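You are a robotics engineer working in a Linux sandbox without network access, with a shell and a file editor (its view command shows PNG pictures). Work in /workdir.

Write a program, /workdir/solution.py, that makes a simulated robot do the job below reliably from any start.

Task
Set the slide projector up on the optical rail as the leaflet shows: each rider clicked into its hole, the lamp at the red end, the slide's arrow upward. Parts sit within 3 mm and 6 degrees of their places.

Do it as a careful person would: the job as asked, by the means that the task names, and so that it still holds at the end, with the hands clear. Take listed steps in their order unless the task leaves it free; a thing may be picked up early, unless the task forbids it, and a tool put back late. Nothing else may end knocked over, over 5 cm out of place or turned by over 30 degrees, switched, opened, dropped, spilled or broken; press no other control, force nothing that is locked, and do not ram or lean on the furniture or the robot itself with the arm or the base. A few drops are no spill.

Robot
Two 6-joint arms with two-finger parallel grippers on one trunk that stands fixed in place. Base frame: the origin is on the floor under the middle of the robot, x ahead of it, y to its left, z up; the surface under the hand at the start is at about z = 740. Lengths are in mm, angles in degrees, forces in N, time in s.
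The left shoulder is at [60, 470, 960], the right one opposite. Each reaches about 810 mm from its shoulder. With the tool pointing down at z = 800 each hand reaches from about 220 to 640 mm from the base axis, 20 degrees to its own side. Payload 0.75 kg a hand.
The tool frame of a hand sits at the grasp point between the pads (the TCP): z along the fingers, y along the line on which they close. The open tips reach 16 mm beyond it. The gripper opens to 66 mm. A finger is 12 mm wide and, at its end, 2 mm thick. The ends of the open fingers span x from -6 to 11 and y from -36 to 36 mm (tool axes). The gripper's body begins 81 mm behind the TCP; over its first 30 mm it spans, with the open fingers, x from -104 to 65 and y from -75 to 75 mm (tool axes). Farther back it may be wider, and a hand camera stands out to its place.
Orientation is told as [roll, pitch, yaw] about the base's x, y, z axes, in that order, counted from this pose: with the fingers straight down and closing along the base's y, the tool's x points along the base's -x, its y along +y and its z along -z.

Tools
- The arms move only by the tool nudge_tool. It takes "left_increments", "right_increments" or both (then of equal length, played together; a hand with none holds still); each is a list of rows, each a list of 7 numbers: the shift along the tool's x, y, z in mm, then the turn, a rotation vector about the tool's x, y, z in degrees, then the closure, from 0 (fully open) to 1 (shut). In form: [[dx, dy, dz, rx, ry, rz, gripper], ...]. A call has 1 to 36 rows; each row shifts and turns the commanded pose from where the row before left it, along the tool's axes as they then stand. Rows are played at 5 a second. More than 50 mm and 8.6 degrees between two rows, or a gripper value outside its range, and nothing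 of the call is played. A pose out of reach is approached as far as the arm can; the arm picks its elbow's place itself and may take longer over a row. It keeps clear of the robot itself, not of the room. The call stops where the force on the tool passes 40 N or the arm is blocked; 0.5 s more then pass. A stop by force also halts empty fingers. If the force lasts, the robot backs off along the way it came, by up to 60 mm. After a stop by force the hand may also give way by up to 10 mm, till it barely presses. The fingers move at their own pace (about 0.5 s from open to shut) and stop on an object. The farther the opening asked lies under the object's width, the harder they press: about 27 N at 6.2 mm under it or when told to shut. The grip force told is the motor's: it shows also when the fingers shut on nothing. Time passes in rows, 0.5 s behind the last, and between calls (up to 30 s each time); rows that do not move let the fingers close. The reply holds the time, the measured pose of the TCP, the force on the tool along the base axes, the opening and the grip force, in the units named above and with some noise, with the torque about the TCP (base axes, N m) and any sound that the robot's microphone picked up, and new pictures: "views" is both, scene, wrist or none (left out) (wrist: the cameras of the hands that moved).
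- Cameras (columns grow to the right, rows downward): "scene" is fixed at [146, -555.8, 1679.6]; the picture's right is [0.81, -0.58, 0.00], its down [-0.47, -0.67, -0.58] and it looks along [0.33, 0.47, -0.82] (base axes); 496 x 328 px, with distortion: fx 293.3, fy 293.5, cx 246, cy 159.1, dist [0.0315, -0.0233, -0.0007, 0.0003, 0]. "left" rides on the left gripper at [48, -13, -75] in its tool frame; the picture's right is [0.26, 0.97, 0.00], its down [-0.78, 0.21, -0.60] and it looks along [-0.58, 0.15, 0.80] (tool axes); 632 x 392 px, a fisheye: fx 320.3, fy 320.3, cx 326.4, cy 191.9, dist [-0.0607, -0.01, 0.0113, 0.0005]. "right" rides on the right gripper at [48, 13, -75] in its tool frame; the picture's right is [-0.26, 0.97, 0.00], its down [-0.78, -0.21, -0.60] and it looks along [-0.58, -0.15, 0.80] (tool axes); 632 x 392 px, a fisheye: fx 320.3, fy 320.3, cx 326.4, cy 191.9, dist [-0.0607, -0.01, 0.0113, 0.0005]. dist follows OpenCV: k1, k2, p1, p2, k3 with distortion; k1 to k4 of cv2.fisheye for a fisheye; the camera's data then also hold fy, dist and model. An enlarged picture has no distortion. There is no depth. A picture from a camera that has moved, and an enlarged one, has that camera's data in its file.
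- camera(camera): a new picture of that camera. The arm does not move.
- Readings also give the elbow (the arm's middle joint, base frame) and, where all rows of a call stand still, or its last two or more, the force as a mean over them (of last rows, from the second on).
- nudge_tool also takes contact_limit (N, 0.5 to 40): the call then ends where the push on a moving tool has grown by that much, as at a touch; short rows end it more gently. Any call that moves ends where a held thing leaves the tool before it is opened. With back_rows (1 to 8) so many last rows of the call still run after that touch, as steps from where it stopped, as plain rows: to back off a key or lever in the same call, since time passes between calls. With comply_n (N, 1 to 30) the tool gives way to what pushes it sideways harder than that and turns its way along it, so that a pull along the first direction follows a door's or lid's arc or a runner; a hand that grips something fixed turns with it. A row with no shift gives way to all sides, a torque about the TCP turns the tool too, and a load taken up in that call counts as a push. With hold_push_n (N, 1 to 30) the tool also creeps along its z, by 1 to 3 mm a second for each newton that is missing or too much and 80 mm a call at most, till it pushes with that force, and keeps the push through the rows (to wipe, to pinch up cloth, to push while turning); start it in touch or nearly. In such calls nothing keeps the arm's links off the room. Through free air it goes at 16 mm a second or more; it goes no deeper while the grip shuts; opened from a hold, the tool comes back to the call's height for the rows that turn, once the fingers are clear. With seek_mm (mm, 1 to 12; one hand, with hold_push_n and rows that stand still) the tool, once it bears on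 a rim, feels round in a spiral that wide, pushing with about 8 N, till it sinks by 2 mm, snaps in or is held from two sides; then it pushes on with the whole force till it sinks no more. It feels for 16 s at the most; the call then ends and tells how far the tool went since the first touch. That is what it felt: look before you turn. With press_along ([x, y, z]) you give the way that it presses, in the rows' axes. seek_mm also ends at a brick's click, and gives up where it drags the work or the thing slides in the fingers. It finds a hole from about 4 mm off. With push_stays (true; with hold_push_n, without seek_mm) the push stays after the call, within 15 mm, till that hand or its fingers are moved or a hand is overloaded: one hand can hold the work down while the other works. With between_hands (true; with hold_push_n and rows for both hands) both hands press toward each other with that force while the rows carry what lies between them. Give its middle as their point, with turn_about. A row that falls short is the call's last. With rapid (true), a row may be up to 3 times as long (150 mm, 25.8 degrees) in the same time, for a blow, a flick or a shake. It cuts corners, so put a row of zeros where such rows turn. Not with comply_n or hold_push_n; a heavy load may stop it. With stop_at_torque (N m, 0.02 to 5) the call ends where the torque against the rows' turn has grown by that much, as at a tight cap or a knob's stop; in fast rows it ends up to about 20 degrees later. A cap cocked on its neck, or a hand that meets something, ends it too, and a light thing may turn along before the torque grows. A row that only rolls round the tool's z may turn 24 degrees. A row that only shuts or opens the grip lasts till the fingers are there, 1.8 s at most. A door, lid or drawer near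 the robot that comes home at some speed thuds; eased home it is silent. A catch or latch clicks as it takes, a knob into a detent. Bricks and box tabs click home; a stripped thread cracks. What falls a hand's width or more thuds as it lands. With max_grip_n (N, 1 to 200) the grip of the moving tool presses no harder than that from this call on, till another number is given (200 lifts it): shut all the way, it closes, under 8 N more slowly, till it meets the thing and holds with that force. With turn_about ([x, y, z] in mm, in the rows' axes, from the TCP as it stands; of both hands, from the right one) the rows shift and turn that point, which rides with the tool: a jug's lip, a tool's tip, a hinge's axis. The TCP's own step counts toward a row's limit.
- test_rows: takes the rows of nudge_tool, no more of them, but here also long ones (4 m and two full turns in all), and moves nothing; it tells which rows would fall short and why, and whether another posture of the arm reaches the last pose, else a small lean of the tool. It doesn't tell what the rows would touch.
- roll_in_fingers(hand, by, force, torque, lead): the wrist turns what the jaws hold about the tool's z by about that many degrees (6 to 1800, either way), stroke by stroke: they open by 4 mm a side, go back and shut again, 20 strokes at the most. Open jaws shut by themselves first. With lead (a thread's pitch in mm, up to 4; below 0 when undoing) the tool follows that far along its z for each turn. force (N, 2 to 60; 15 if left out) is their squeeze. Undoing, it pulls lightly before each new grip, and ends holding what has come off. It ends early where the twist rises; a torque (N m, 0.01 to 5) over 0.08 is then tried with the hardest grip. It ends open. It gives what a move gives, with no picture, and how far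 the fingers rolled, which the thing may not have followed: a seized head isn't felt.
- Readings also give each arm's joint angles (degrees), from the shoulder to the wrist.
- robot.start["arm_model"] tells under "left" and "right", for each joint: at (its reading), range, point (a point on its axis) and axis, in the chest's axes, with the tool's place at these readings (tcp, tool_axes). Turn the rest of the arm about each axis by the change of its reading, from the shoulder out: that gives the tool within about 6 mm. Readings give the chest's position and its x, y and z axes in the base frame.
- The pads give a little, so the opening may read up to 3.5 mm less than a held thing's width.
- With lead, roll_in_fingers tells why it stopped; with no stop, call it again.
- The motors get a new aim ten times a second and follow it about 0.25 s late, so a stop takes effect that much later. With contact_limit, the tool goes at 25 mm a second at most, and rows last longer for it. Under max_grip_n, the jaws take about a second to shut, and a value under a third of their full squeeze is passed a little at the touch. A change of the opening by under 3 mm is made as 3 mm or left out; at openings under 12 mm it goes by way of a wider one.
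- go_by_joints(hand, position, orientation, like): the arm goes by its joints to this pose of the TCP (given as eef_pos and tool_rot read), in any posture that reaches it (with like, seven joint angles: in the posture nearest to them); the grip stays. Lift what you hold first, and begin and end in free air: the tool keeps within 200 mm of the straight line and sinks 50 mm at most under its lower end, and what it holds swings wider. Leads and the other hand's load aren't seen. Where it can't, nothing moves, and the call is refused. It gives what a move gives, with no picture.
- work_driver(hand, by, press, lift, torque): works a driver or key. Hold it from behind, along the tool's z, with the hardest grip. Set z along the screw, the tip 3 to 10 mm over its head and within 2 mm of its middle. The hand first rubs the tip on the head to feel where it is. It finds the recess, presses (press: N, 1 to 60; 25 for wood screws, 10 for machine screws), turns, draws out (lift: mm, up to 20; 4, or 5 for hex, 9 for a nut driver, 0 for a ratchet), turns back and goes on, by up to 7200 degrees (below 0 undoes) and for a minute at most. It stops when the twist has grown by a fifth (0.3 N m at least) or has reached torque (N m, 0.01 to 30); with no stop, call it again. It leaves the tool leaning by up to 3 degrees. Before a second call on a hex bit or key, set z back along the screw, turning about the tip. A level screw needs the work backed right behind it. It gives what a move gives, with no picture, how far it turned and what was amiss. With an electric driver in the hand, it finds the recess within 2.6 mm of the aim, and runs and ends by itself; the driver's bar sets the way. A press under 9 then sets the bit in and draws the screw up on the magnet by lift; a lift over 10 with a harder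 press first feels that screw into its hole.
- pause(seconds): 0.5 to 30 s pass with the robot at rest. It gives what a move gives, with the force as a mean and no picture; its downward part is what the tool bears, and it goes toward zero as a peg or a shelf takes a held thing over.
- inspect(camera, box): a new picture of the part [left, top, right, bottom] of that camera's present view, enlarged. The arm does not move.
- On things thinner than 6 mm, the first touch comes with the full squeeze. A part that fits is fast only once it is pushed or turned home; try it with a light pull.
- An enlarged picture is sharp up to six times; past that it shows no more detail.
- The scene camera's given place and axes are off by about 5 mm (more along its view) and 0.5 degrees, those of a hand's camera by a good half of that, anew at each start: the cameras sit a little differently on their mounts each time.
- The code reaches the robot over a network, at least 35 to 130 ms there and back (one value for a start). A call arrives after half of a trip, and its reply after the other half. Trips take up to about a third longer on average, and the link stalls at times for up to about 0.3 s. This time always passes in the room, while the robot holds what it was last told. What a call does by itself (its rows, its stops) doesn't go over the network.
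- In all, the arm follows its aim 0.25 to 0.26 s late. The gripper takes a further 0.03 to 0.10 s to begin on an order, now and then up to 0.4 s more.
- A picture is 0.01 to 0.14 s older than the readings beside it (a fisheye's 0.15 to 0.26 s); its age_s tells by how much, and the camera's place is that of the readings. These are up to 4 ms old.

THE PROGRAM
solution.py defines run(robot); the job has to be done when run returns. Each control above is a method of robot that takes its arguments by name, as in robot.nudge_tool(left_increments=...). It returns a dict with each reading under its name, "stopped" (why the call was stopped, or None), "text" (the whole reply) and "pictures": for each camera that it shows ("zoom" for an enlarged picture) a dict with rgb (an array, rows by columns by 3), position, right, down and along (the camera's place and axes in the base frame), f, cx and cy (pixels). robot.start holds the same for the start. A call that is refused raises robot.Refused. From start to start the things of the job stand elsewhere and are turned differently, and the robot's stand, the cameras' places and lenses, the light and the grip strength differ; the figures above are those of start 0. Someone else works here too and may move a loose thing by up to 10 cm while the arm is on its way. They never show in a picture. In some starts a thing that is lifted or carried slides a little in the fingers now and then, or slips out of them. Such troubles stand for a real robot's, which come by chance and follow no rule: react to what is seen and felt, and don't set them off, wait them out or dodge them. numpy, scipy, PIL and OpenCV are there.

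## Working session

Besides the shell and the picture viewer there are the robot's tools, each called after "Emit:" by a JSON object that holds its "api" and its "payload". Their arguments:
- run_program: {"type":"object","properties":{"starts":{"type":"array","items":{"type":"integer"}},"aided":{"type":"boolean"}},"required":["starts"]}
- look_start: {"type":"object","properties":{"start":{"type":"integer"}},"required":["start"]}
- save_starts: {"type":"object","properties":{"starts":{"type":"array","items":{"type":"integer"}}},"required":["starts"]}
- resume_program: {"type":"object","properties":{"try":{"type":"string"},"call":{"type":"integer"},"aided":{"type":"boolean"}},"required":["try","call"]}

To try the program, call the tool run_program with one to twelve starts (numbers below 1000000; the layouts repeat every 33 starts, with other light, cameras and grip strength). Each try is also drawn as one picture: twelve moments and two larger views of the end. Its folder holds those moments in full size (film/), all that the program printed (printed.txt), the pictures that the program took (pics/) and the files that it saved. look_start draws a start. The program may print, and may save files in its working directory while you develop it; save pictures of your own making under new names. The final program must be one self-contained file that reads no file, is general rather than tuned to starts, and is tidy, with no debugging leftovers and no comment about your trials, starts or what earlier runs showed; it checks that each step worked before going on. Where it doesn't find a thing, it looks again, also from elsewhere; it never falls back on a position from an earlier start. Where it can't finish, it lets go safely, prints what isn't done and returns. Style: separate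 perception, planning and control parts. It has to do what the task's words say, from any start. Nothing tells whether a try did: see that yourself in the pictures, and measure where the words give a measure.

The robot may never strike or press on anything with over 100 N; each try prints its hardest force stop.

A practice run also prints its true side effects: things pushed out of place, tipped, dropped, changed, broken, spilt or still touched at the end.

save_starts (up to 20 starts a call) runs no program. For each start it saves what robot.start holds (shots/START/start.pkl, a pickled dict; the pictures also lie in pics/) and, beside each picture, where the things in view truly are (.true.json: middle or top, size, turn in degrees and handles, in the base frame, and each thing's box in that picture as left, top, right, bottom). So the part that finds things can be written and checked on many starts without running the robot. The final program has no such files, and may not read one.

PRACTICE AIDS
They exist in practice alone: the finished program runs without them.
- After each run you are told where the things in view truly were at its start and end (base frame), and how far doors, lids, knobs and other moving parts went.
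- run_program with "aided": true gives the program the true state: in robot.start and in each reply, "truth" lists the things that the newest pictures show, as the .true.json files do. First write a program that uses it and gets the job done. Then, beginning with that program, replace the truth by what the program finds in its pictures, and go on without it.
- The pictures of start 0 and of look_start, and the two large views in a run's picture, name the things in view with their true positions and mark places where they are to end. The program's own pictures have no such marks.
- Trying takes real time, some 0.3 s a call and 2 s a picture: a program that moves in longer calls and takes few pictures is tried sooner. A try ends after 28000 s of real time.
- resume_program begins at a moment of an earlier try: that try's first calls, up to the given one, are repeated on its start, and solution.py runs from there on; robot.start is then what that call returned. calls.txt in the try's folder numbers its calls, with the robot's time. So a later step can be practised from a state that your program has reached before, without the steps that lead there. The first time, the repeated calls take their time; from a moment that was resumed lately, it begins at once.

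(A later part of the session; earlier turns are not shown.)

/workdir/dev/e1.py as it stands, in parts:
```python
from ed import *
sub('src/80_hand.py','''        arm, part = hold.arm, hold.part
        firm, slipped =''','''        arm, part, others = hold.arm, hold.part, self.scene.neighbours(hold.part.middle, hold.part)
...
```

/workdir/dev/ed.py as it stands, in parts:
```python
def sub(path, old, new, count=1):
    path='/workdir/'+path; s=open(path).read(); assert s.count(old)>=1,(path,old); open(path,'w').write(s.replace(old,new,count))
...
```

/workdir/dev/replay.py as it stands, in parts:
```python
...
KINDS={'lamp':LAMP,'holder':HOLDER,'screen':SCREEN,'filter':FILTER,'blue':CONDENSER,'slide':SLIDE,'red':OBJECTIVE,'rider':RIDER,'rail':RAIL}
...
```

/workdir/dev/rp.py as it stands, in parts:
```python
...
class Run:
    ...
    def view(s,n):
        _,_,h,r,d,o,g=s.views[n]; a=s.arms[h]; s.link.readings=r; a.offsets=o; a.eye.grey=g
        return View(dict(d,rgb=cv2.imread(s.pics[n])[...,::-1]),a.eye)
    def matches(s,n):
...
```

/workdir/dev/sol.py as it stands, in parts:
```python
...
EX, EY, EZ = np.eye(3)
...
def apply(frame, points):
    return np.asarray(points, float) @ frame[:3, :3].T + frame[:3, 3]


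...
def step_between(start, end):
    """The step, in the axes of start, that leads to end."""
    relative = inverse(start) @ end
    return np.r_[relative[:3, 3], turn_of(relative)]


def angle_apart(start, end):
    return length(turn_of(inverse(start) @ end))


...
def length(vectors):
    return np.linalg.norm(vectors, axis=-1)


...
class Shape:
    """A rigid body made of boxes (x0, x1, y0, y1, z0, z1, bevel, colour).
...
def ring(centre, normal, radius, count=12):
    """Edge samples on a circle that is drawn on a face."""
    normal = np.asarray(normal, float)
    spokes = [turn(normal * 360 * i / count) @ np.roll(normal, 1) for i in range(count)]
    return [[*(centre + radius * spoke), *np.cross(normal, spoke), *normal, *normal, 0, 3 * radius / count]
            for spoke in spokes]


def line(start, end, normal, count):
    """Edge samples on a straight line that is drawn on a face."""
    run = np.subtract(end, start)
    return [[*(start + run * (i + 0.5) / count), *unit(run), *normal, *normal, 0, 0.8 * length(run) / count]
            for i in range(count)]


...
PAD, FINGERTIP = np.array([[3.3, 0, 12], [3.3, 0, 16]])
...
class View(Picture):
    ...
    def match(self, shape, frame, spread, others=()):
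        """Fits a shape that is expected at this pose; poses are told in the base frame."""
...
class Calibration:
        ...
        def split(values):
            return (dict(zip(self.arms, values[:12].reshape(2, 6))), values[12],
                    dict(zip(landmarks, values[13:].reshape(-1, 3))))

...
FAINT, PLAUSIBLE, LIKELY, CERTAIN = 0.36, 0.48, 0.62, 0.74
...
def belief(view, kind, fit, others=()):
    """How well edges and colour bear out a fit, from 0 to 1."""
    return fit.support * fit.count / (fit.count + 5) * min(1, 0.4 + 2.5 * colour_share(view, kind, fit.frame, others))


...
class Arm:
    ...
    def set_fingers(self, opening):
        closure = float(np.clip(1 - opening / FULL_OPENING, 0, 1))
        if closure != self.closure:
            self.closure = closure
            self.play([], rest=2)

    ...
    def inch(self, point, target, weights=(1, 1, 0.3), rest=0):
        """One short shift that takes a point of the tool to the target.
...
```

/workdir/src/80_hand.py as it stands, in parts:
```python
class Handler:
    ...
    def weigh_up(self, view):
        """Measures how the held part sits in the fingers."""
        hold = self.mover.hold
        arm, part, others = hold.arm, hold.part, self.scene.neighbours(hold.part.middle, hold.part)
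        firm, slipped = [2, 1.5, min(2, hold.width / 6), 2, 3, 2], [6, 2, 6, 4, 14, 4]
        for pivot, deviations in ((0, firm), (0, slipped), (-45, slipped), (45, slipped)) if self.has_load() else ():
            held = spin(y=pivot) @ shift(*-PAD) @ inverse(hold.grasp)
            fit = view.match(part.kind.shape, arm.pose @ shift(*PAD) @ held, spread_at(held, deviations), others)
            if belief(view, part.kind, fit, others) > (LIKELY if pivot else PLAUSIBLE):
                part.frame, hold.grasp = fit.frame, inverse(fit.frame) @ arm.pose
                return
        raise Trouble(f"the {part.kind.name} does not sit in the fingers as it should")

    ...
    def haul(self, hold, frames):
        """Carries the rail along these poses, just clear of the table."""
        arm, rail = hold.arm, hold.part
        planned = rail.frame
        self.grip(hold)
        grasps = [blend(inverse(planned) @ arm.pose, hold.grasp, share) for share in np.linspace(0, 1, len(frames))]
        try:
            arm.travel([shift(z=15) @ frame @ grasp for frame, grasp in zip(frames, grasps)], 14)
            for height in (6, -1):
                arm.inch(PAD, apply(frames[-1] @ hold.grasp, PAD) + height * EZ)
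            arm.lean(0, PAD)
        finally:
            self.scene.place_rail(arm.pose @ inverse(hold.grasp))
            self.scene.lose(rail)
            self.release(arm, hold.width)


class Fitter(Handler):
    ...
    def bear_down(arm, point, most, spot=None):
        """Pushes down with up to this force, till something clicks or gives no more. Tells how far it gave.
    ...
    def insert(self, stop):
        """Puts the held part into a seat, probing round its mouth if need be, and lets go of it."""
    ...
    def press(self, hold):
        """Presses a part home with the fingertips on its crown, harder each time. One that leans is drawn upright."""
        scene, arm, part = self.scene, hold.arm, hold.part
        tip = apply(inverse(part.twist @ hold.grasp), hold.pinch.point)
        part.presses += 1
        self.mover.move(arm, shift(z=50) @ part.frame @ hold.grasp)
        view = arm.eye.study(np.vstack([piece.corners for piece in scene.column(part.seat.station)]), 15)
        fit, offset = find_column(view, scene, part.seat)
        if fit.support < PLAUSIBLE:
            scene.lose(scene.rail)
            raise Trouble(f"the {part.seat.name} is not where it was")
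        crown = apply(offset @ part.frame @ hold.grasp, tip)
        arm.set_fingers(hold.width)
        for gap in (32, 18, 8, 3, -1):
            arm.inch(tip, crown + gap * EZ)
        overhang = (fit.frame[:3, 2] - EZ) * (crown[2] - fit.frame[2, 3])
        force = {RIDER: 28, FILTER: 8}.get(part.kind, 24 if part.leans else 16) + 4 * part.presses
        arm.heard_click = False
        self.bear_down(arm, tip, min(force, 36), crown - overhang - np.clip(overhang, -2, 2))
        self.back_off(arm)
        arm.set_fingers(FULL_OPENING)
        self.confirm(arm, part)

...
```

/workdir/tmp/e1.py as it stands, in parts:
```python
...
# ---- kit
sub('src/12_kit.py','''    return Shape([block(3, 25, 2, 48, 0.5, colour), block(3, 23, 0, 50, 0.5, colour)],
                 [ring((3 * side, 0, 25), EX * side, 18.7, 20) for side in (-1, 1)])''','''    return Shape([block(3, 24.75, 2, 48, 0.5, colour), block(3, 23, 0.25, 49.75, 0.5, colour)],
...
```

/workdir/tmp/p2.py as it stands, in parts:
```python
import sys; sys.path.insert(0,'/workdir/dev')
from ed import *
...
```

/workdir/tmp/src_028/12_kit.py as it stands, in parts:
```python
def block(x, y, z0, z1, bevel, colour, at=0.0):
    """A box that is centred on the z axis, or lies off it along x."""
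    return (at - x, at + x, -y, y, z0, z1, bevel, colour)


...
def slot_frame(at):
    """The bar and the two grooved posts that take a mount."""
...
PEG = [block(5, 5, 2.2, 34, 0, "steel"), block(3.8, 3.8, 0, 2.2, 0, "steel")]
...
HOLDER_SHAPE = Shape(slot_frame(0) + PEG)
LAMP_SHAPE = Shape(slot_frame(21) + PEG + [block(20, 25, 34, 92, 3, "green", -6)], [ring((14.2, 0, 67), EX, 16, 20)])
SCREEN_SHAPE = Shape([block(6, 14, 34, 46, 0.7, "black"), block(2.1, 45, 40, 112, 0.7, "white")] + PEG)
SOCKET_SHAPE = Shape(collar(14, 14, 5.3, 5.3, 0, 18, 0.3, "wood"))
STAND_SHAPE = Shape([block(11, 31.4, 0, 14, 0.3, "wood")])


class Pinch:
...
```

```bash
cd /workdir; cat > tmp/p3.py <<'E'
import sys; sys.path.insert(0,'/workdir/dev')
from ed import *
sub('src/12_kit.py','''LAMP_SHAPE = Shape(slot_frame(21) + PEG + [block(20, 25, 34, 92, 3, "green", -6)], [ring((14.2, 0, 67), EX, 16, 20)])
''','''LAMP_SHAPE = Shape(
    slot_frame(21) + PEG + [block(20, 25, 34, 92, 3, "green", -6)],
    [ring((14.2, 0, 67), EX, 16, 20)]
    + [line((x + 1.55 * side, -15, 92.3), (x + 1.55 * side, 15, 92.3), EZ, 5) for x in VENTS for side in (-1, 1)]
    + [line((x - 1.2, 16 * side, 92.3), (x + 1.2, 16 * side, 92.3), EZ, 2) for x in VENTS for side in (-1, 1)])
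''')
sub('src/12_kit.py','PEG = [','VENTS = (-18.5, -11.5, -4.5, 2.5)\nPEG = [')
sub('src/80_hand.py','''            if belief(view, part.kind, fit, others) > (LIKELY if pivot else PLAUSIBLE):
''','''            swung = angle_apart(arm.pose, fit.frame @ hold.grasp) > 15
            if belief(view, part.kind, fit, others) > (LIKELY if swung else PLAUSIBLE):
''')
sub('src/80_hand.py','''        arm.set_fingers(hold.width)
        for gap in (32,''','''        arm.set_fingers(hold.width)
        arm.heard_click = False
        for gap in (32,''')
sub('src/80_hand.py','''        arm.heard_click = False
        self.bear_down(arm, tip, min(force, 36),''','''        self.bear_down(arm, tip, min(force, 34),''')
sub('src/80_hand.py','''            for height in (6, -1):
                arm.inch(PAD, apply(frames[-1] @ hold.grasp, PAD) + height * EZ)
''','''            for height in (6, -1):
                if not arm.touches:
                    arm.inch(PAD, np.r_[apply(arm.pose, PAD)[:2], apply(frames[-1] @ hold.grasp, PAD)[2] + height])
''')
E
python3 tmp/p3.py; ./build.sh; cd dev; cat > t42.py <<'E'
"""redo logged matches of one kind with the present model"""
from rp import *
K=next(k for k in KINDS.values() if k.name==sys.argv[2]); out=[]
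for d in sorted(glob.glob(f'../runs/{sys.argv[1]}')):
    R=Run(d.split('/')[2])
    for n in sorted({e[1] for e in R.log if e[0]=='match' and isinstance(e[2],str) and e[2]==K.name}):
        v=R.view(n); m=[m for m in R.matches(n) if m.name==K.name][0]
        f=v.match(K.shape,m.frame,m.spread,m.others); s=step_between(m.fit,f.frame); b=belief(v,K,f,m.others); out.append((m.support,f.support,length(s[:3])))
        if b<.62 or m.support<.62 or length(s[:3])>1.5: print(d[-3:],n,'%.2f -> %.2f bel %.2f'%(m.support,f.support,b),f.count,s)
print(len(out),np.percentile(out,[5,25,50,75,95],axis=0).T)
E
python3 t42.py '029*' lamp;  grep -h -A3 'gripped 30' ../runs/029*/dbg.txt | grep -v gripped | cut -c24-80 | paste - - - - | cut -c1-190 | head -24
```

```text
172 342 0.70 -> 0.88 bel 0.84 112 [ 4.35 -1.23 -4.64 -1.04 -3.98 -0.46]
172 344 0.67 -> 0.87 bel 0.84 115 [ 4.22 -1.68 -1.72 -1.79 -4.82 -0.7 ]
172 362 0.85 -> 0.60 bel 0.58 155 [ 0.94 -0.05  0.07 -0.05 -1.16 -0.1 ]
188 406 0.70 -> 0.65 bel 0.62 105 [-0.12 -1.24  1.38 -1.3  -0.47 -0.59]
190 402 0.83 -> 0.54 bel 0.52 163 [-2.3   0.33 -2.22 -0.21  2.98  0.8 ]
197 374 0.41 -> 0.48 bel 0.47 132 [-2.99 -2.25  3.13 -1.51  3.91  0.9 ]
197 378 0.45 -> 0.51 bel 0.49 129 [-3.66  6.87  6.91  4.72  2.12 -2.5 ]
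197 381 0.46 -> 0.53 bel 0.51 128 [-0.23  0.53  0.32  0.57  0.25 -0.18]
197 383 0.55 -> 0.37 bel 0.36 125 [-5.14  0.31 -0.72 -0.01  0.83  0.42]
197 385 0.53 -> 0.41 bel 0.40 127 [ 0.09  0.1  -1.15  0.12  0.17 -0.09]
197 391 0.58 -> 0.39 bel 0.38 127 [ 5.09 -0.74  3.9  -0.77 -1.37  0.19]
197 401 0.44 -> 0.39 bel 0.38 156 [ 0.69 -0.32 -1.39 -0.46 -0.88 -0.66]
197 403 0.31 -> 0.30 bel 0.29 208 [ 0.83 -3.86 -3.5  -1.05 -0.88  2.73]
197 420 0.49 -> 0.44 bel 0.42 106 [-6.4  -5.55  1.8  -2.24  3.69 -0.73]
197 427 0.28 -> 0.21 bel 0.09 199 [-6.79  6.11  1.07 -8.62 -5.42 -1.77]
197 431 0.81 -> 0.53 bel 0.51 94 [-4.79 -1.06 -0.11 -0.74  5.24 -1.41]
231 359 0.84 -> 0.84 bel 0.82 152 [ 0.72 -1.43 -0.52 -1.06 -0.92  0.54]
231 361 0.78 -> 0.85 bel 0.82 157 [ 0.64 -1.48 -0.83 -1.2  -0.88  0.79]
231 371 0.73 -> 0.83 bel 0.80 157 [ 0.56 -1.44 -0.87 -1.21 -0.82  0.84]
234 436 0.75 -> 0.82 bel 0.80 163 [ 0.27 -1.59 -0.46 -1.14 -0.45  0.64]
153 [[0.54 0.77 0.8  0.84 0.9 ]
 [0.5  0.8  0.84 0.88 0.92]
 [0.   0.1  0.21 0.49 4.89]]
  travel [ 18.   21.6 -15.5] 1.9 slack [0.11, 0.83, 0.33]	  inch z768.9 [-26.7 -19.5   9.8] F [ -3.9   6.4 -10.4]	  inch z761.9 [-2.  -2.5  2.1] F [-2.6  1.  -4.1]	
  travel [ -2.5  -6.9 -14.3] 5.5 slack [0.1, 0.8, 0.46]	  inch z766.7 [-0.2  6.6 17.1] F [-7.1 -9.2 -9.2]	  inch z759.7 [0.6 2.4 6.1] F [0.8 2.4 5.3]	
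  inch z748.0 [2.2 1.8 0.2] F [-3.6 -3.2  0. ]	  inch z756.7 [ 0.4  0.5 -0.4] F [ 3.9  2.3 -3.8]	  inch z765.4 [-0.6 -0.6 -0.6] F [ 3.2  2.  -3.5]	
  travel [ -0.   -6.5 -12.5] 3.2 slack [0.15, 0.78, 0.44]	  inch z767.4 [-6.   3.5  5.7] F [ -2.5  -3.  -12.5]	  inch z760.4 [ 4.7 -0.5  8.8] F [-4.2 -6.1 -8.4]	
  inch z757.6 [ 0.8 -0.8 -0. ] F [-0.5  0.7 -4.6]	  inch z766.3 [ 0.4 -0.7  0.2] F [ 0.5 -1.  -4.3]	  inch z774.9 [0.  0.6 0.5] F [ 0.3 -0.8 -4. ]	
  inch z754.5 [2.3 0.  0.4] F [-4.  -2.7 -0.6]	  inch z763.1 [ 0.4  0.  -2.4] F [ 5.   3.3 -4.2]	  inch z771.8 [-0.5 -0.6 -0.9] F [ 4.4  3.2 -4.2]	
  inch z757.3 [ 4.5 -4.7  1.9] F [-2.   1.1 -3.2]	  inch z766.0 [-0.7  1.9 -1.4] F [ 4.4 -3.5 -3. ]	  inch z774.6 [ 0.9 -1.   0.8] F [ 0.2 -0.1 -3.7]	
  travel [-5.3 -2.  -9.5] 1.2 slack [0.1, 0.8, 0.47]	  inch z766.5 [ 1.3 -1.5 -1. ] F [ -9.1 -10.6  -9.4]	  inch z759.5 [ 1.9 -1.5  4.6] F [ -9.  -10.5  -4.2]	
  travel [ 2.9 -6.9 -7.7] 1.4 slack [0.13, 0.8, 0.47]	  inch z766.5 [ 2.  -7.2  1.1] F [ 1.7 -7.1  5.1]	STOP stopped in row 2 (right hand): the force on the tool	
  travel [ 6.6 -9.1 -6.9] 3.2 slack [0.1, 0.8, 0.4]	  inch z765.9 [ 2.1 -6.6 -0.6] F [ 8.6  0.1 -7.3]	  inch z758.9 [-1.   2.   4.3] F [-0.2 -3.8 -3.6]	
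```

```bash
cd /workdir && ls && wc -l src/*.py && diff -r tmp/src_028 src | head -400
```

```text
build.sh
dev
mk.sh
mka.sh
pics
runs
shots
solution.py
src
start0
tmp
   107 src/00_head.py
    71 src/05_kin.py
   117 src/10_shape.py
    97 src/12_kit.py
    39 src/15_gripper.py
   229 src/20_picture.py
   125 src/25_eye.py
   133 src/30_ground.py
   138 src/35_find.py
   185 src/40_scene.py
   251 src/50_plan.py
    92 src/55_haul.py
   168 src/60_arm.py
   208 src/70_scout.py
   322 src/80_hand.py
   194 src/90_job.py
  2476 total
diff -r tmp/src_028/12_kit.py src/12_kit.py
27a28
> VENTS = (-18.5, -11.5, -4.5, 2.5)
39c40,44
< LAMP_SHAPE = Shape(slot_frame(21) + PEG + [block(20, 25, 34, 92, 3, "green", -6)], [ring((14.2, 0, 67), EX, 16, 20)])
---
> LAMP_SHAPE = Shape(
>     slot_frame(21) + PEG + [block(20, 25, 34, 92, 3, "green", -6)],
>     [ring((14.2, 0, 67), EX, 16, 20)]
>     + [line((x + 1.55 * side, -15, 92.3), (x + 1.55 * side, 15, 92.3), EZ, 5) for x in VENTS for side in (-1, 1)]
>     + [line((x - 1.2, 16 * side, 92.3), (x + 1.2, 16 * side, 92.3), EZ, 2) for x in VENTS for side in (-1, 1)])
diff -r tmp/src_028/35_find.py src/35_find.py
70c70
<     """A part's pose; for a slide whose face shows, turned by quarters so that its z axis follows the arrow."""
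---
>     """A part's pose; for a slide whose arrow shows, turned by quarters so that its z axis follows it."""
75,76c75,76
<     return min((frame @ quarter for quarter in QUARTERS),
<                key=lambda turned: view.colours_at(apply(turned, marks))[0][:, 0].mean())
---
>     shades = np.array([view.colours_at(apply(frame @ quarter, marks))[0][:, 0].mean() for quarter in QUARTERS])
>     return frame @ QUARTERS[shades.argmin()] if np.sum(shades < shades.min() + 0.2) == 1 else frame
diff -r tmp/src_028/40_scene.py src/40_scene.py
5,7d4
< MOST_TILT = 2.0
< 
< 
9c6,9
<     """One part: lost, loose, held, or in a seat. There it is turned by its twist and short of the bottom by its gap."""
---
>     """One part: lost, loose, held, or in a seat.
> 
>     In a seat it is turned by its twist and short of the bottom by its gap, and up is the way that it points.
>     """
15c15
<         self.clicked, self.leans, self.presses = False, False, 0
---
>         self.clicked, self.up, self.presses = False, EZ, 0
18a19,22
>     def leans(self):
>         return angle_between(self.up, EZ) > (1.3 if self.kind is RIDER else 1.8)
> 
>     @property
21c25
<             return self.clicked or (self.gap < 2 and self.presses > 2)
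---
>             return (self.clicked and not self.leans) or (self.gap < 2 and self.presses > 2)
50,51c54,56
<         self.kind, self.base = kind, base
<         self.frame = offset if base is None else base.frame @ offset
---
>         self.kind, self.station, self.base = kind, station, base
>         self.hole = shift(HOLES[station], 0, 34)
>         self.frame = (self.hole if base is None else base.frame) @ offset
62c67
<     riders = [Seat(RIDER, i, shift(x, 0, 22)) for i, x in enumerate(HOLES)]
---
>     riders = [Seat(RIDER, i, shift(z=-12)) for i in range(len(HOLES))]
95a101,104
>     def column(self, station):
>         """The parts that stand on each other at a station, from the rider up."""
>         return [self.occupant(seat) for seat in self.seats if seat.station == station and self.occupant(seat)]
> 
155c164
<         part.frame, part.lost, part.seat, part.leans = frame, False, None, False
---
>         part.frame, part.lost, part.seat, part.up = frame, False, None, EZ
168a178,185
> 
> 
> def find_column(view, scene, seat):
>     """Fits all the parts at a seat's station as one. Gives the fit, and how they are displaced (base frame)."""
>     parts, foot = scene.column(seat.station), scene.rail.frame @ seat.hole
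>     others = [(part.kind.shape, part.frame) for part in scene.mounted() if part not in parts]
>     fit = view.match(scene.assembly(seat.hole, parts), foot, [4, 4, 2, 3, 3, 1.5], others)
>     return fit, fit.frame @ inverse(foot)
diff -r tmp/src_028/50_plan.py src/50_plan.py
228c228,231
<     """The easiest way to set the fingertips on the crown of a part that is in its seat."""
---
>     """The easiest way to set the fingertips on the crown of a part that is in its seat.
> 
>     A rider that is down but leans is pressed on its high side, though not so far out that the rail could tip.
>     """
229a233,236
>     if part.kind is RIDER and part.leans and part.gap < 2.5:
>         high, hole = unit((EZ - part.up) @ scene.rail.frame[:3, :3] * [1, 1, 0]), part.seat.hole[:3, 3]
>         crown = Pinch(np.cross(EZ, high), np.clip(hole + crown.point + 12 * high, -149, 149) - hole, 12)
>     edge = 4.8 if part.kind in (RIDER, LAMP) else 1.5
231c238
<         stance = tool_pose(across, turn(across * slant) @ -EZ, crown.point, FINGERTIP + np.sign(slant) * 4.8 * EX)
---
>         stance = tool_pose(across, turn(across * slant) @ -EZ, crown.point, FINGERTIP + np.sign(slant) * edge * EX)
diff -r tmp/src_028/60_arm.py src/60_arm.py
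163,164c163,164
<     def lean(self, force, point):
<         """Pushes straight down with a point of the tool, by aiming the soft joints past where they stand."""
---
>     def lean(self, force, point, way=-EZ):
>         """Pushes with a point of the tool, by aiming the soft joints past where they stand."""
166c166
<         give = -force * np.degrees(self.links.jacobian(joints + self.offsets, point)[2]) / 1000 / self.STIFFNESS
---
>         give = force * way @ np.degrees(self.links.jacobian(joints + self.offsets, point)[:3]) / 1000 / self.STIFFNESS
diff -r tmp/src_028/70_scout.py src/70_scout.py
172,180c172,192
<     def is_in_seat(self, arm, part):
<         """Whether a part shows in its seat. Notes if it leans, unless that is told by another part of its column."""
<         view, others = arm.eye.study(part.corners, 15), self.scene.neighbours(part.middle, part)
<         fit = view.match(part.kind.shape, part.frame, spread_at(part.twist, [2.5, 2.5, 3, 2, 2, 2]), others)
<         if belief(view, part.kind, fit, others) < FAINT or length(step_between(part.frame, fit.frame)) > 11:
<             return False
<         tilt = angle_between((fit.frame @ inverse(part.twist))[:3, 2], EZ)
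<         part.leans = tilt > MOST_TILT and part.kind not in (RIDER, HOLDER, FILTER)
<         return True
---
>     def check_column(self, arm, parts):
>         """Checks from beside the rail that the parts at one station are in their seats, and notes how they lean."""
>         scene, corners = self.scene, np.vstack([part.corners for part in parts])
>         doubted = [part for part in parts if not part.clicked]
>         square = wrap(2 * (heading(scene.rail.frame[:3, 1]) - heading(parts[0].middle - arm.links.shoulder))) / 2
>         for aside in (25, 55, -20):
>             if not doubted:
>                 return
>             self.go_to_see(arm, corners.mean(0), square - np.sign(square) * aside, 20, 270)
>             view = arm.eye.study(corners, 15)
>             whole, offset = find_column(view, scene, parts[0].seat)
>             frames = {part: offset @ part.frame if part in parts else part.frame for part in scene.mounted()}
>             for part in list(doubted):
>                 others = [(other.kind.shape, frame) for other, frame in frames.items() if other is not part]
>                 fit = view.match(part.kind.shape, frames[part], spread_at(part.twist, [1, 1, 2, 1, 1, 1]), others)
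>                 if belief(view, part.kind, fit, others) > PLAUSIBLE:
>                     doubted.remove(part)
>             if whole.support > PLAUSIBLE:
>                 [part for part in parts if part.kind is not FILTER][-1].up = whole.frame[:3, 2]
>         for part in doubted:
>             scene.lose(part)
185d196
<         doubted = [part for part in scene.parts if part.seat and not part.clicked]
187c198
<                       key=lambda arm: length(scene.rail.middle - arm.links.shoulder))
---
>                       key=lambda arm: arm not in self.mover.away)
189,195c200,203
<         for arm, bearing in itertools.product(arms, (40, -40, 0)):
<             self.go_to_see(arm, scene.rail.middle, bearing, 10, 360)
<             self.measure_rail(arm.eye.glance())
<             if not scene.rail.lost:
<                 doubted = [part for part in doubted if not self.is_in_seat(arm, part)]
<                 if not doubted:
<                     return
---
>         for arm, bearing in itertools.product(arms, (0, 40, -40)):
>             if scene.rail.lost:
>                 self.go_to_see(arm, scene.rail.middle, bearing, 10, 360)
>                 self.measure_rail(arm.eye.glance())
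198,199c206,208
<         for part in doubted:
<             scene.lose(part)
---
>         columns = filter(None, map(scene.column, range(len(HOLES))))
>         for parts in sorted(columns, key=lambda parts: length(parts[0].middle - arms[0].links.shoulder)):
>             self.check_column(nearest_arm(arms, parts[0].middle), parts)
diff -r tmp/src_028/80_hand.py src/80_hand.py
85c85,86
<             if belief(view, part.kind, fit, others) > (LIKELY if pivot else PLAUSIBLE):
---
>             swung = angle_apart(arm.pose, fit.frame @ hold.grasp) > 15
>             if belief(view, part.kind, fit, others) > (LIKELY if swung else PLAUSIBLE):
127c128,129
<                 arm.inch(PAD, apply(frames[-1] @ hold.grasp, PAD) + height * EZ)
---
>                 if not arm.touches:
>                     arm.inch(PAD, np.r_[apply(arm.pose, PAD)[:2], apply(frames[-1] @ hold.grasp, PAD)[2] + height])
208,209c210,214
<     def bear_down(arm, point, most):
<         """Pushes down with up to this force, till something clicks or gives no more. Tells how far it gave."""
---
>     def bear_down(arm, point, most, spot=None):
>         """Pushes down with up to this force, till something clicks or gives no more. Tells how far it gave.
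> 
>         Given a spot, the push also draws a little toward it.
>         """
212c217,218
<             arm.lean(share * most + shortfall, point)
---
>             way = -EZ if spot is None else np.r_[np.clip((spot - apply(arm.pose, point))[:2] / 25, -0.2, 0.2), -1]
>             arm.lean(share * most + shortfall, point, way)
216c222
<                 arm.lean(share * most + shortfall, point)
---
>                 arm.lean(share * most + shortfall, point, way)
279c285
<         arm, part = hold.arm, hold.part
---
>         scene, arm, part = self.scene, hold.arm, hold.part
283,285c289,294
<         self.sight(arm, part, spread_at(part.twist, [5, 5, 5, 2, 2, 2]))
<         upright = part.frame @ inverse(part.twist)
<         crown = apply(upright, hold.pinch.point)
---
>         view = arm.eye.study(np.vstack([piece.corners for piece in scene.column(part.seat.station)]), 15)
>         fit, offset = find_column(view, scene, part.seat)
>         if fit.support < PLAUSIBLE:
>             scene.lose(scene.rail)
>             raise Trouble(f"the {part.seat.name} is not where it was")
>         crown = apply(offset @ part.frame @ hold.grasp, tip)
286a296
>         arm.heard_click = False
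289,293c299,301
<         overhang = (upright[:3, 2] - EZ) * (crown[2] - self.scene.rail.corners[:, 2].max())
<         for share in (0, 0.5, 1) if part.leans else ():
<             arm.inch(tip, crown - share * overhang - 4 * EZ)
<         arm.heard_click = False
<         self.bear_down(arm, tip, min({RIDER: 28, FILTER: 8}.get(part.kind, 16) + 4 * part.presses, 36))
---
>         overhang = (fit.frame[:3, 2] - EZ) * (crown[2] - fit.frame[2, 3])
>         force = {RIDER: 28, FILTER: 8}.get(part.kind, 24 if part.leans else 16) + 4 * part.presses
>         self.bear_down(arm, tip, min(force, 34), crown - overhang - np.clip(overhang, -2, 2))
299,301c307,310
<         """Checks by its click or in a picture that a part is in its seat, and how far down."""
<         scene, seat, twist, gap = self.scene, part.seat, part.twist, max(part.gap, 0)
<         part.clicked = part.kind is RIDER and arm.heard_click
---
>         """Checks by its click or in a picture that a part is in its seat, how far down, and if a rider is level."""
>         scene, seat, twist = self.scene, part.seat, part.twist
>         if part.kind is RIDER and arm.heard_click:
>             part.clicked, part.gap = True, 0
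303,305c312
<         place = self.find_seat(view, seat, part)
<         if part.clicked:
<             return
---
>         place, gap = self.find_seat(view, seat, part), max(part.gap, 0)
309c316
<         if belief(view, part.kind, fit, others) > PLAUSIBLE:
---
>         if not part.clicked and belief(view, part.kind, fit, others) > PLAUSIBLE:
311c318
<         else:
---
>         elif not part.clicked:
314a322
>         part.up = fit.frame[:3, 2] if part.kind is RIDER else EZ
```

```bash
cd /workdir && cat src/12_kit.py && cat dev/t42.py
```

```text
def block(x, y, z0, z1, bevel, colour, at=0.0):
    """A box that is centred on the z axis, or lies off it along x."""
    return (at - x, at + x, -y, y, z0, z1, bevel, colour)


def collar(x, y, hole_x, hole_y, z0, z1, bevel, colour):
    """Four boxes around a hole."""
    return [(*span, z0, z1, bevel, colour) for span in (
        (-x, x, hole_y, y), (-x, x, -y, -hole_y), (hole_x, x, -hole_y, hole_y), (-x, -hole_x, -hole_y, hole_y))]


def slot_frame(at):
    """The bar and the two grooved posts that take a mount."""
    boxes = [block(7, 30, 34, 42, 0.5, "black", at)]
    for side in (-1, 1):
        boxes.append((at - 7, at + 7, *sorted((25.3 * side, 30 * side)), 42, 76, 0.5, "black"))
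        boxes += [(at + x0, at + x1, *sorted((21 * side, 25.3 * side)), 42, 75, 0, "black")
                  for x0, x1 in ((-7, -3.35), (3.35, 7))]
    return boxes


def mount_shape(colour):
    return Shape([block(3, 24.75, 2, 48, 0.5, colour), block(3, 23, 0.25, 49.75, 0.5, colour)],
                 [ring((3 * side, 0, 25), EX * side, 18.5, 20) for side in (-1, 1)])


HOLES = (-134.5, -69.5, -17.5, 45.5, 143.5)
VENTS = (-18.5, -11.5, -4.5, 2.5)
PEG = [block(5, 5, 2.2, 34, 0, "steel"), block(3.8, 3.8, 0, 2.2, 0, "steel")]
RAIL_SHAPE = Shape(
    [(-164.5, -160, -15, 15, 12, 34, 0, "red"), (-160, 164.5, -15, 15, 12, 34, 0, "steel")]
    + [block(16, 60, 0, 12, 2.2, "black", at) for at in (-119.5, 120.5)],
    [ring((x, 0, 34), EZ, 2.8, 8) for x in HOLES], spacing=7)
RIDER_SHAPE = Shape(
    collar(16, 22, 5.2, 5.2, 18, 38, 0.5, "grey") + [block(16, 22, 12, 18, 0.5, "grey")]
    + [(-16, 16, y0, y1, 2, 12, 0, "grey") for y0, y1 in ((-22, -15.3), (15.3, 22))],
    [line((16 * side, -20, 18), (16 * side, 20, 18), EX * side, 7) for side in (-1, 1)]
    + [line((-14, 22 * side, z), (14, 22 * side, z), EY * side, 5) for side in (-1, 1) for z in (12, 18)])
HOLDER_SHAPE = Shape(slot_frame(0) + PEG)
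LAMP_SHAPE = Shape(
    slot_frame(21) + PEG + [block(20, 25, 34, 92, 3, "green", -6)],
    [ring((14.2, 0, 67), EX, 16, 20)]
    + [line((x + 1.55 * side, -15, 92.3), (x + 1.55 * side, 15, 92.3), EZ, 5) for x in VENTS for side in (-1, 1)]
    + [line((x - 1.2, 16 * side, 92.3), (x + 1.2, 16 * side, 92.3), EZ, 2) for x in VENTS for side in (-1, 1)])
SCREEN_SHAPE = Shape([block(6, 14, 34, 46, 0.7, "black"), block(2.1, 45, 40, 112, 0.7, "white")] + PEG)
SOCKET_SHAPE = Shape(collar(14, 14, 5.3, 5.3, 0, 18, 0.3, "wood"))
STAND_SHAPE = Shape([block(11, 31.4, 0, 14, 0.3, "wood")])


class Pinch:
    """A place for the fingers on a part: the axis they close along, the point between them, their gap, and a cost."""

    def __init__(self, axis, point, width, cost=0.0):
        self.axis, self.point, self.width, self.cost = axis, point, width, cost


class Kind:
    """A sort of part.

    entry is how far it slides from its first touch to its seat, sides are the directions in which
    it can lie stably, and twins the turns that leave it the same. It is held by one of its pinches,
    and pressed down with the fingertips on its crown. On the boards it stands in its fixture.
    """

    def __init__(self, name, shape, colour, entry, sides, twins, pinches, crown=None, fixture=None):
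        self.name, self.shape, self.colour, self.entry = name, shape, colour, entry
        self.sides, self.twins, self.pinches, self.crown, self.fixture = sides, twins, pinches, crown, fixture


def mount_kind(name, colour):
    pinches = [Pinch(quarter[:3, 1], apply(quarter, (x, 0, 42)), 50, abs(x) / 8)
               for quarter in QUARTERS for x in (-4, 0, 4)]
    pinches += [Pinch(EX, apply(quarter, (0, 0, 44)), 6, 1.5) for quarter in QUARTERS]
    return Kind(name, mount_shape(colour), colour, 34, [EX, -EX, -EZ], [a @ b for a in QUARTERS for b in HALF_TURNS],
                pinches, Pinch(EY, (0, 0, 50), 30), STAND_SHAPE)


HALF_TURNS = [spin(), spin(z=180)]
QUARTERS = [shift(z=25) @ spin(x=angle) @ shift(z=-25) for angle in (0, 90, 180, 270)]
RAIL = Kind("rail", RAIL_SHAPE, "red", 0, [], [spin()],
            [Pinch(EY, (x, 0, 21), 30, (x / 40) ** 2) for x in (-80, -40, 0, 40, 80)])
RIDER = Kind("rider", RIDER_SHAPE, "grey", 12, [-EZ, EX, -EX, EY, -EY], HALF_TURNS,
             [Pinch(EY, (0, 0, 26), 44, 0.1), Pinch(EX, (0, 0, 26), 32)], Pinch(EX, (0, 0, 38), 19))
LAMP = Kind("lamp", LAMP_SHAPE, "green", 20, [-EX, EZ], [spin()],
            [Pinch(EY, (-4, 0, 62), 50), Pinch(EY, (-4, 0, 75), 50, 0.1), Pinch(EY, (3, 0, 83), 50, 0.4),
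             Pinch(EY, (-14, 0, 50), 50, 0.4), Pinch(EY, (21, 0, 58), 60, 1.5), Pinch(EX, (-6, 0, 83), 40, 0.6)]
            + [Pinch(EX, (-6, y, 83), 40, 0.8) for y in (-14, 14)] + [Pinch(EX, (1, y, 40), 54, 1.2) for y in (-18, 18)]
            + [Pinch(EZ, (3, y, 63), 58, 1.8) for y in (-17, 17)], Pinch(EY, (0, 0, 92), 16))
HOLDER = Kind("holder", HOLDER_SHAPE, "black", 20, [EX, -EX], HALF_TURNS,
              [Pinch(EX, (0, 0, 39), 14), Pinch(EY, (0, 0, 55), 60, 2)]
              + [Pinch(EY, (0, y, 64), 9, 1.2) for y in (-25.5, 25.5)], Pinch(EY, (0, 0, 76), 53), SOCKET_SHAPE)
SCREEN = Kind("screen", SCREEN_SHAPE, "white", 20, [EX, -EX], HALF_TURNS,
              [Pinch(EX, (0, 0, 78), 4), Pinch(EY, (0, 0, 27), 10, 1)], Pinch(EY, (0, 0, 112), 16), SOCKET_SHAPE)
FILTER = mount_kind("yellow filter", "yellow")
CONDENSER = mount_kind("blue lens", "blue")
SLIDE = mount_kind("slide", "orange")
OBJECTIVE = mount_kind("red lens", "red")
"""redo logged matches of one kind with the present model"""
from rp import *
K=next(k for k in KINDS.values() if k.name==sys.argv[2]); out=[]
for d in sorted(glob.glob(f'../runs/{sys.argv[1]}')):
    R=Run(d.split('/')[2])
    for n in sorted({e[1] for e in R.log if e[0]=='match' and isinstance(e[2],str) and e[2]==K.name}):
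        v=R.view(n); m=[m for m in R.matches(n) if m.name==K.name][0]
        f=v.match(K.shape,m.frame,m.spread,m.others); s=step_between(m.fit,f.frame); b=belief(v,K,f,m.others); out.append((m.support,f.support,length(s[:3])))
        if b<.62 or m.support<.62 or length(s[:3])>1.5: print(d[-3:],n,'%.2f -> %.2f bel %.2f'%(m.support,f.support,b),f.count,s)
print(len(out),np.percentile(out,[5,25,50,75,95],axis=0).T)
```

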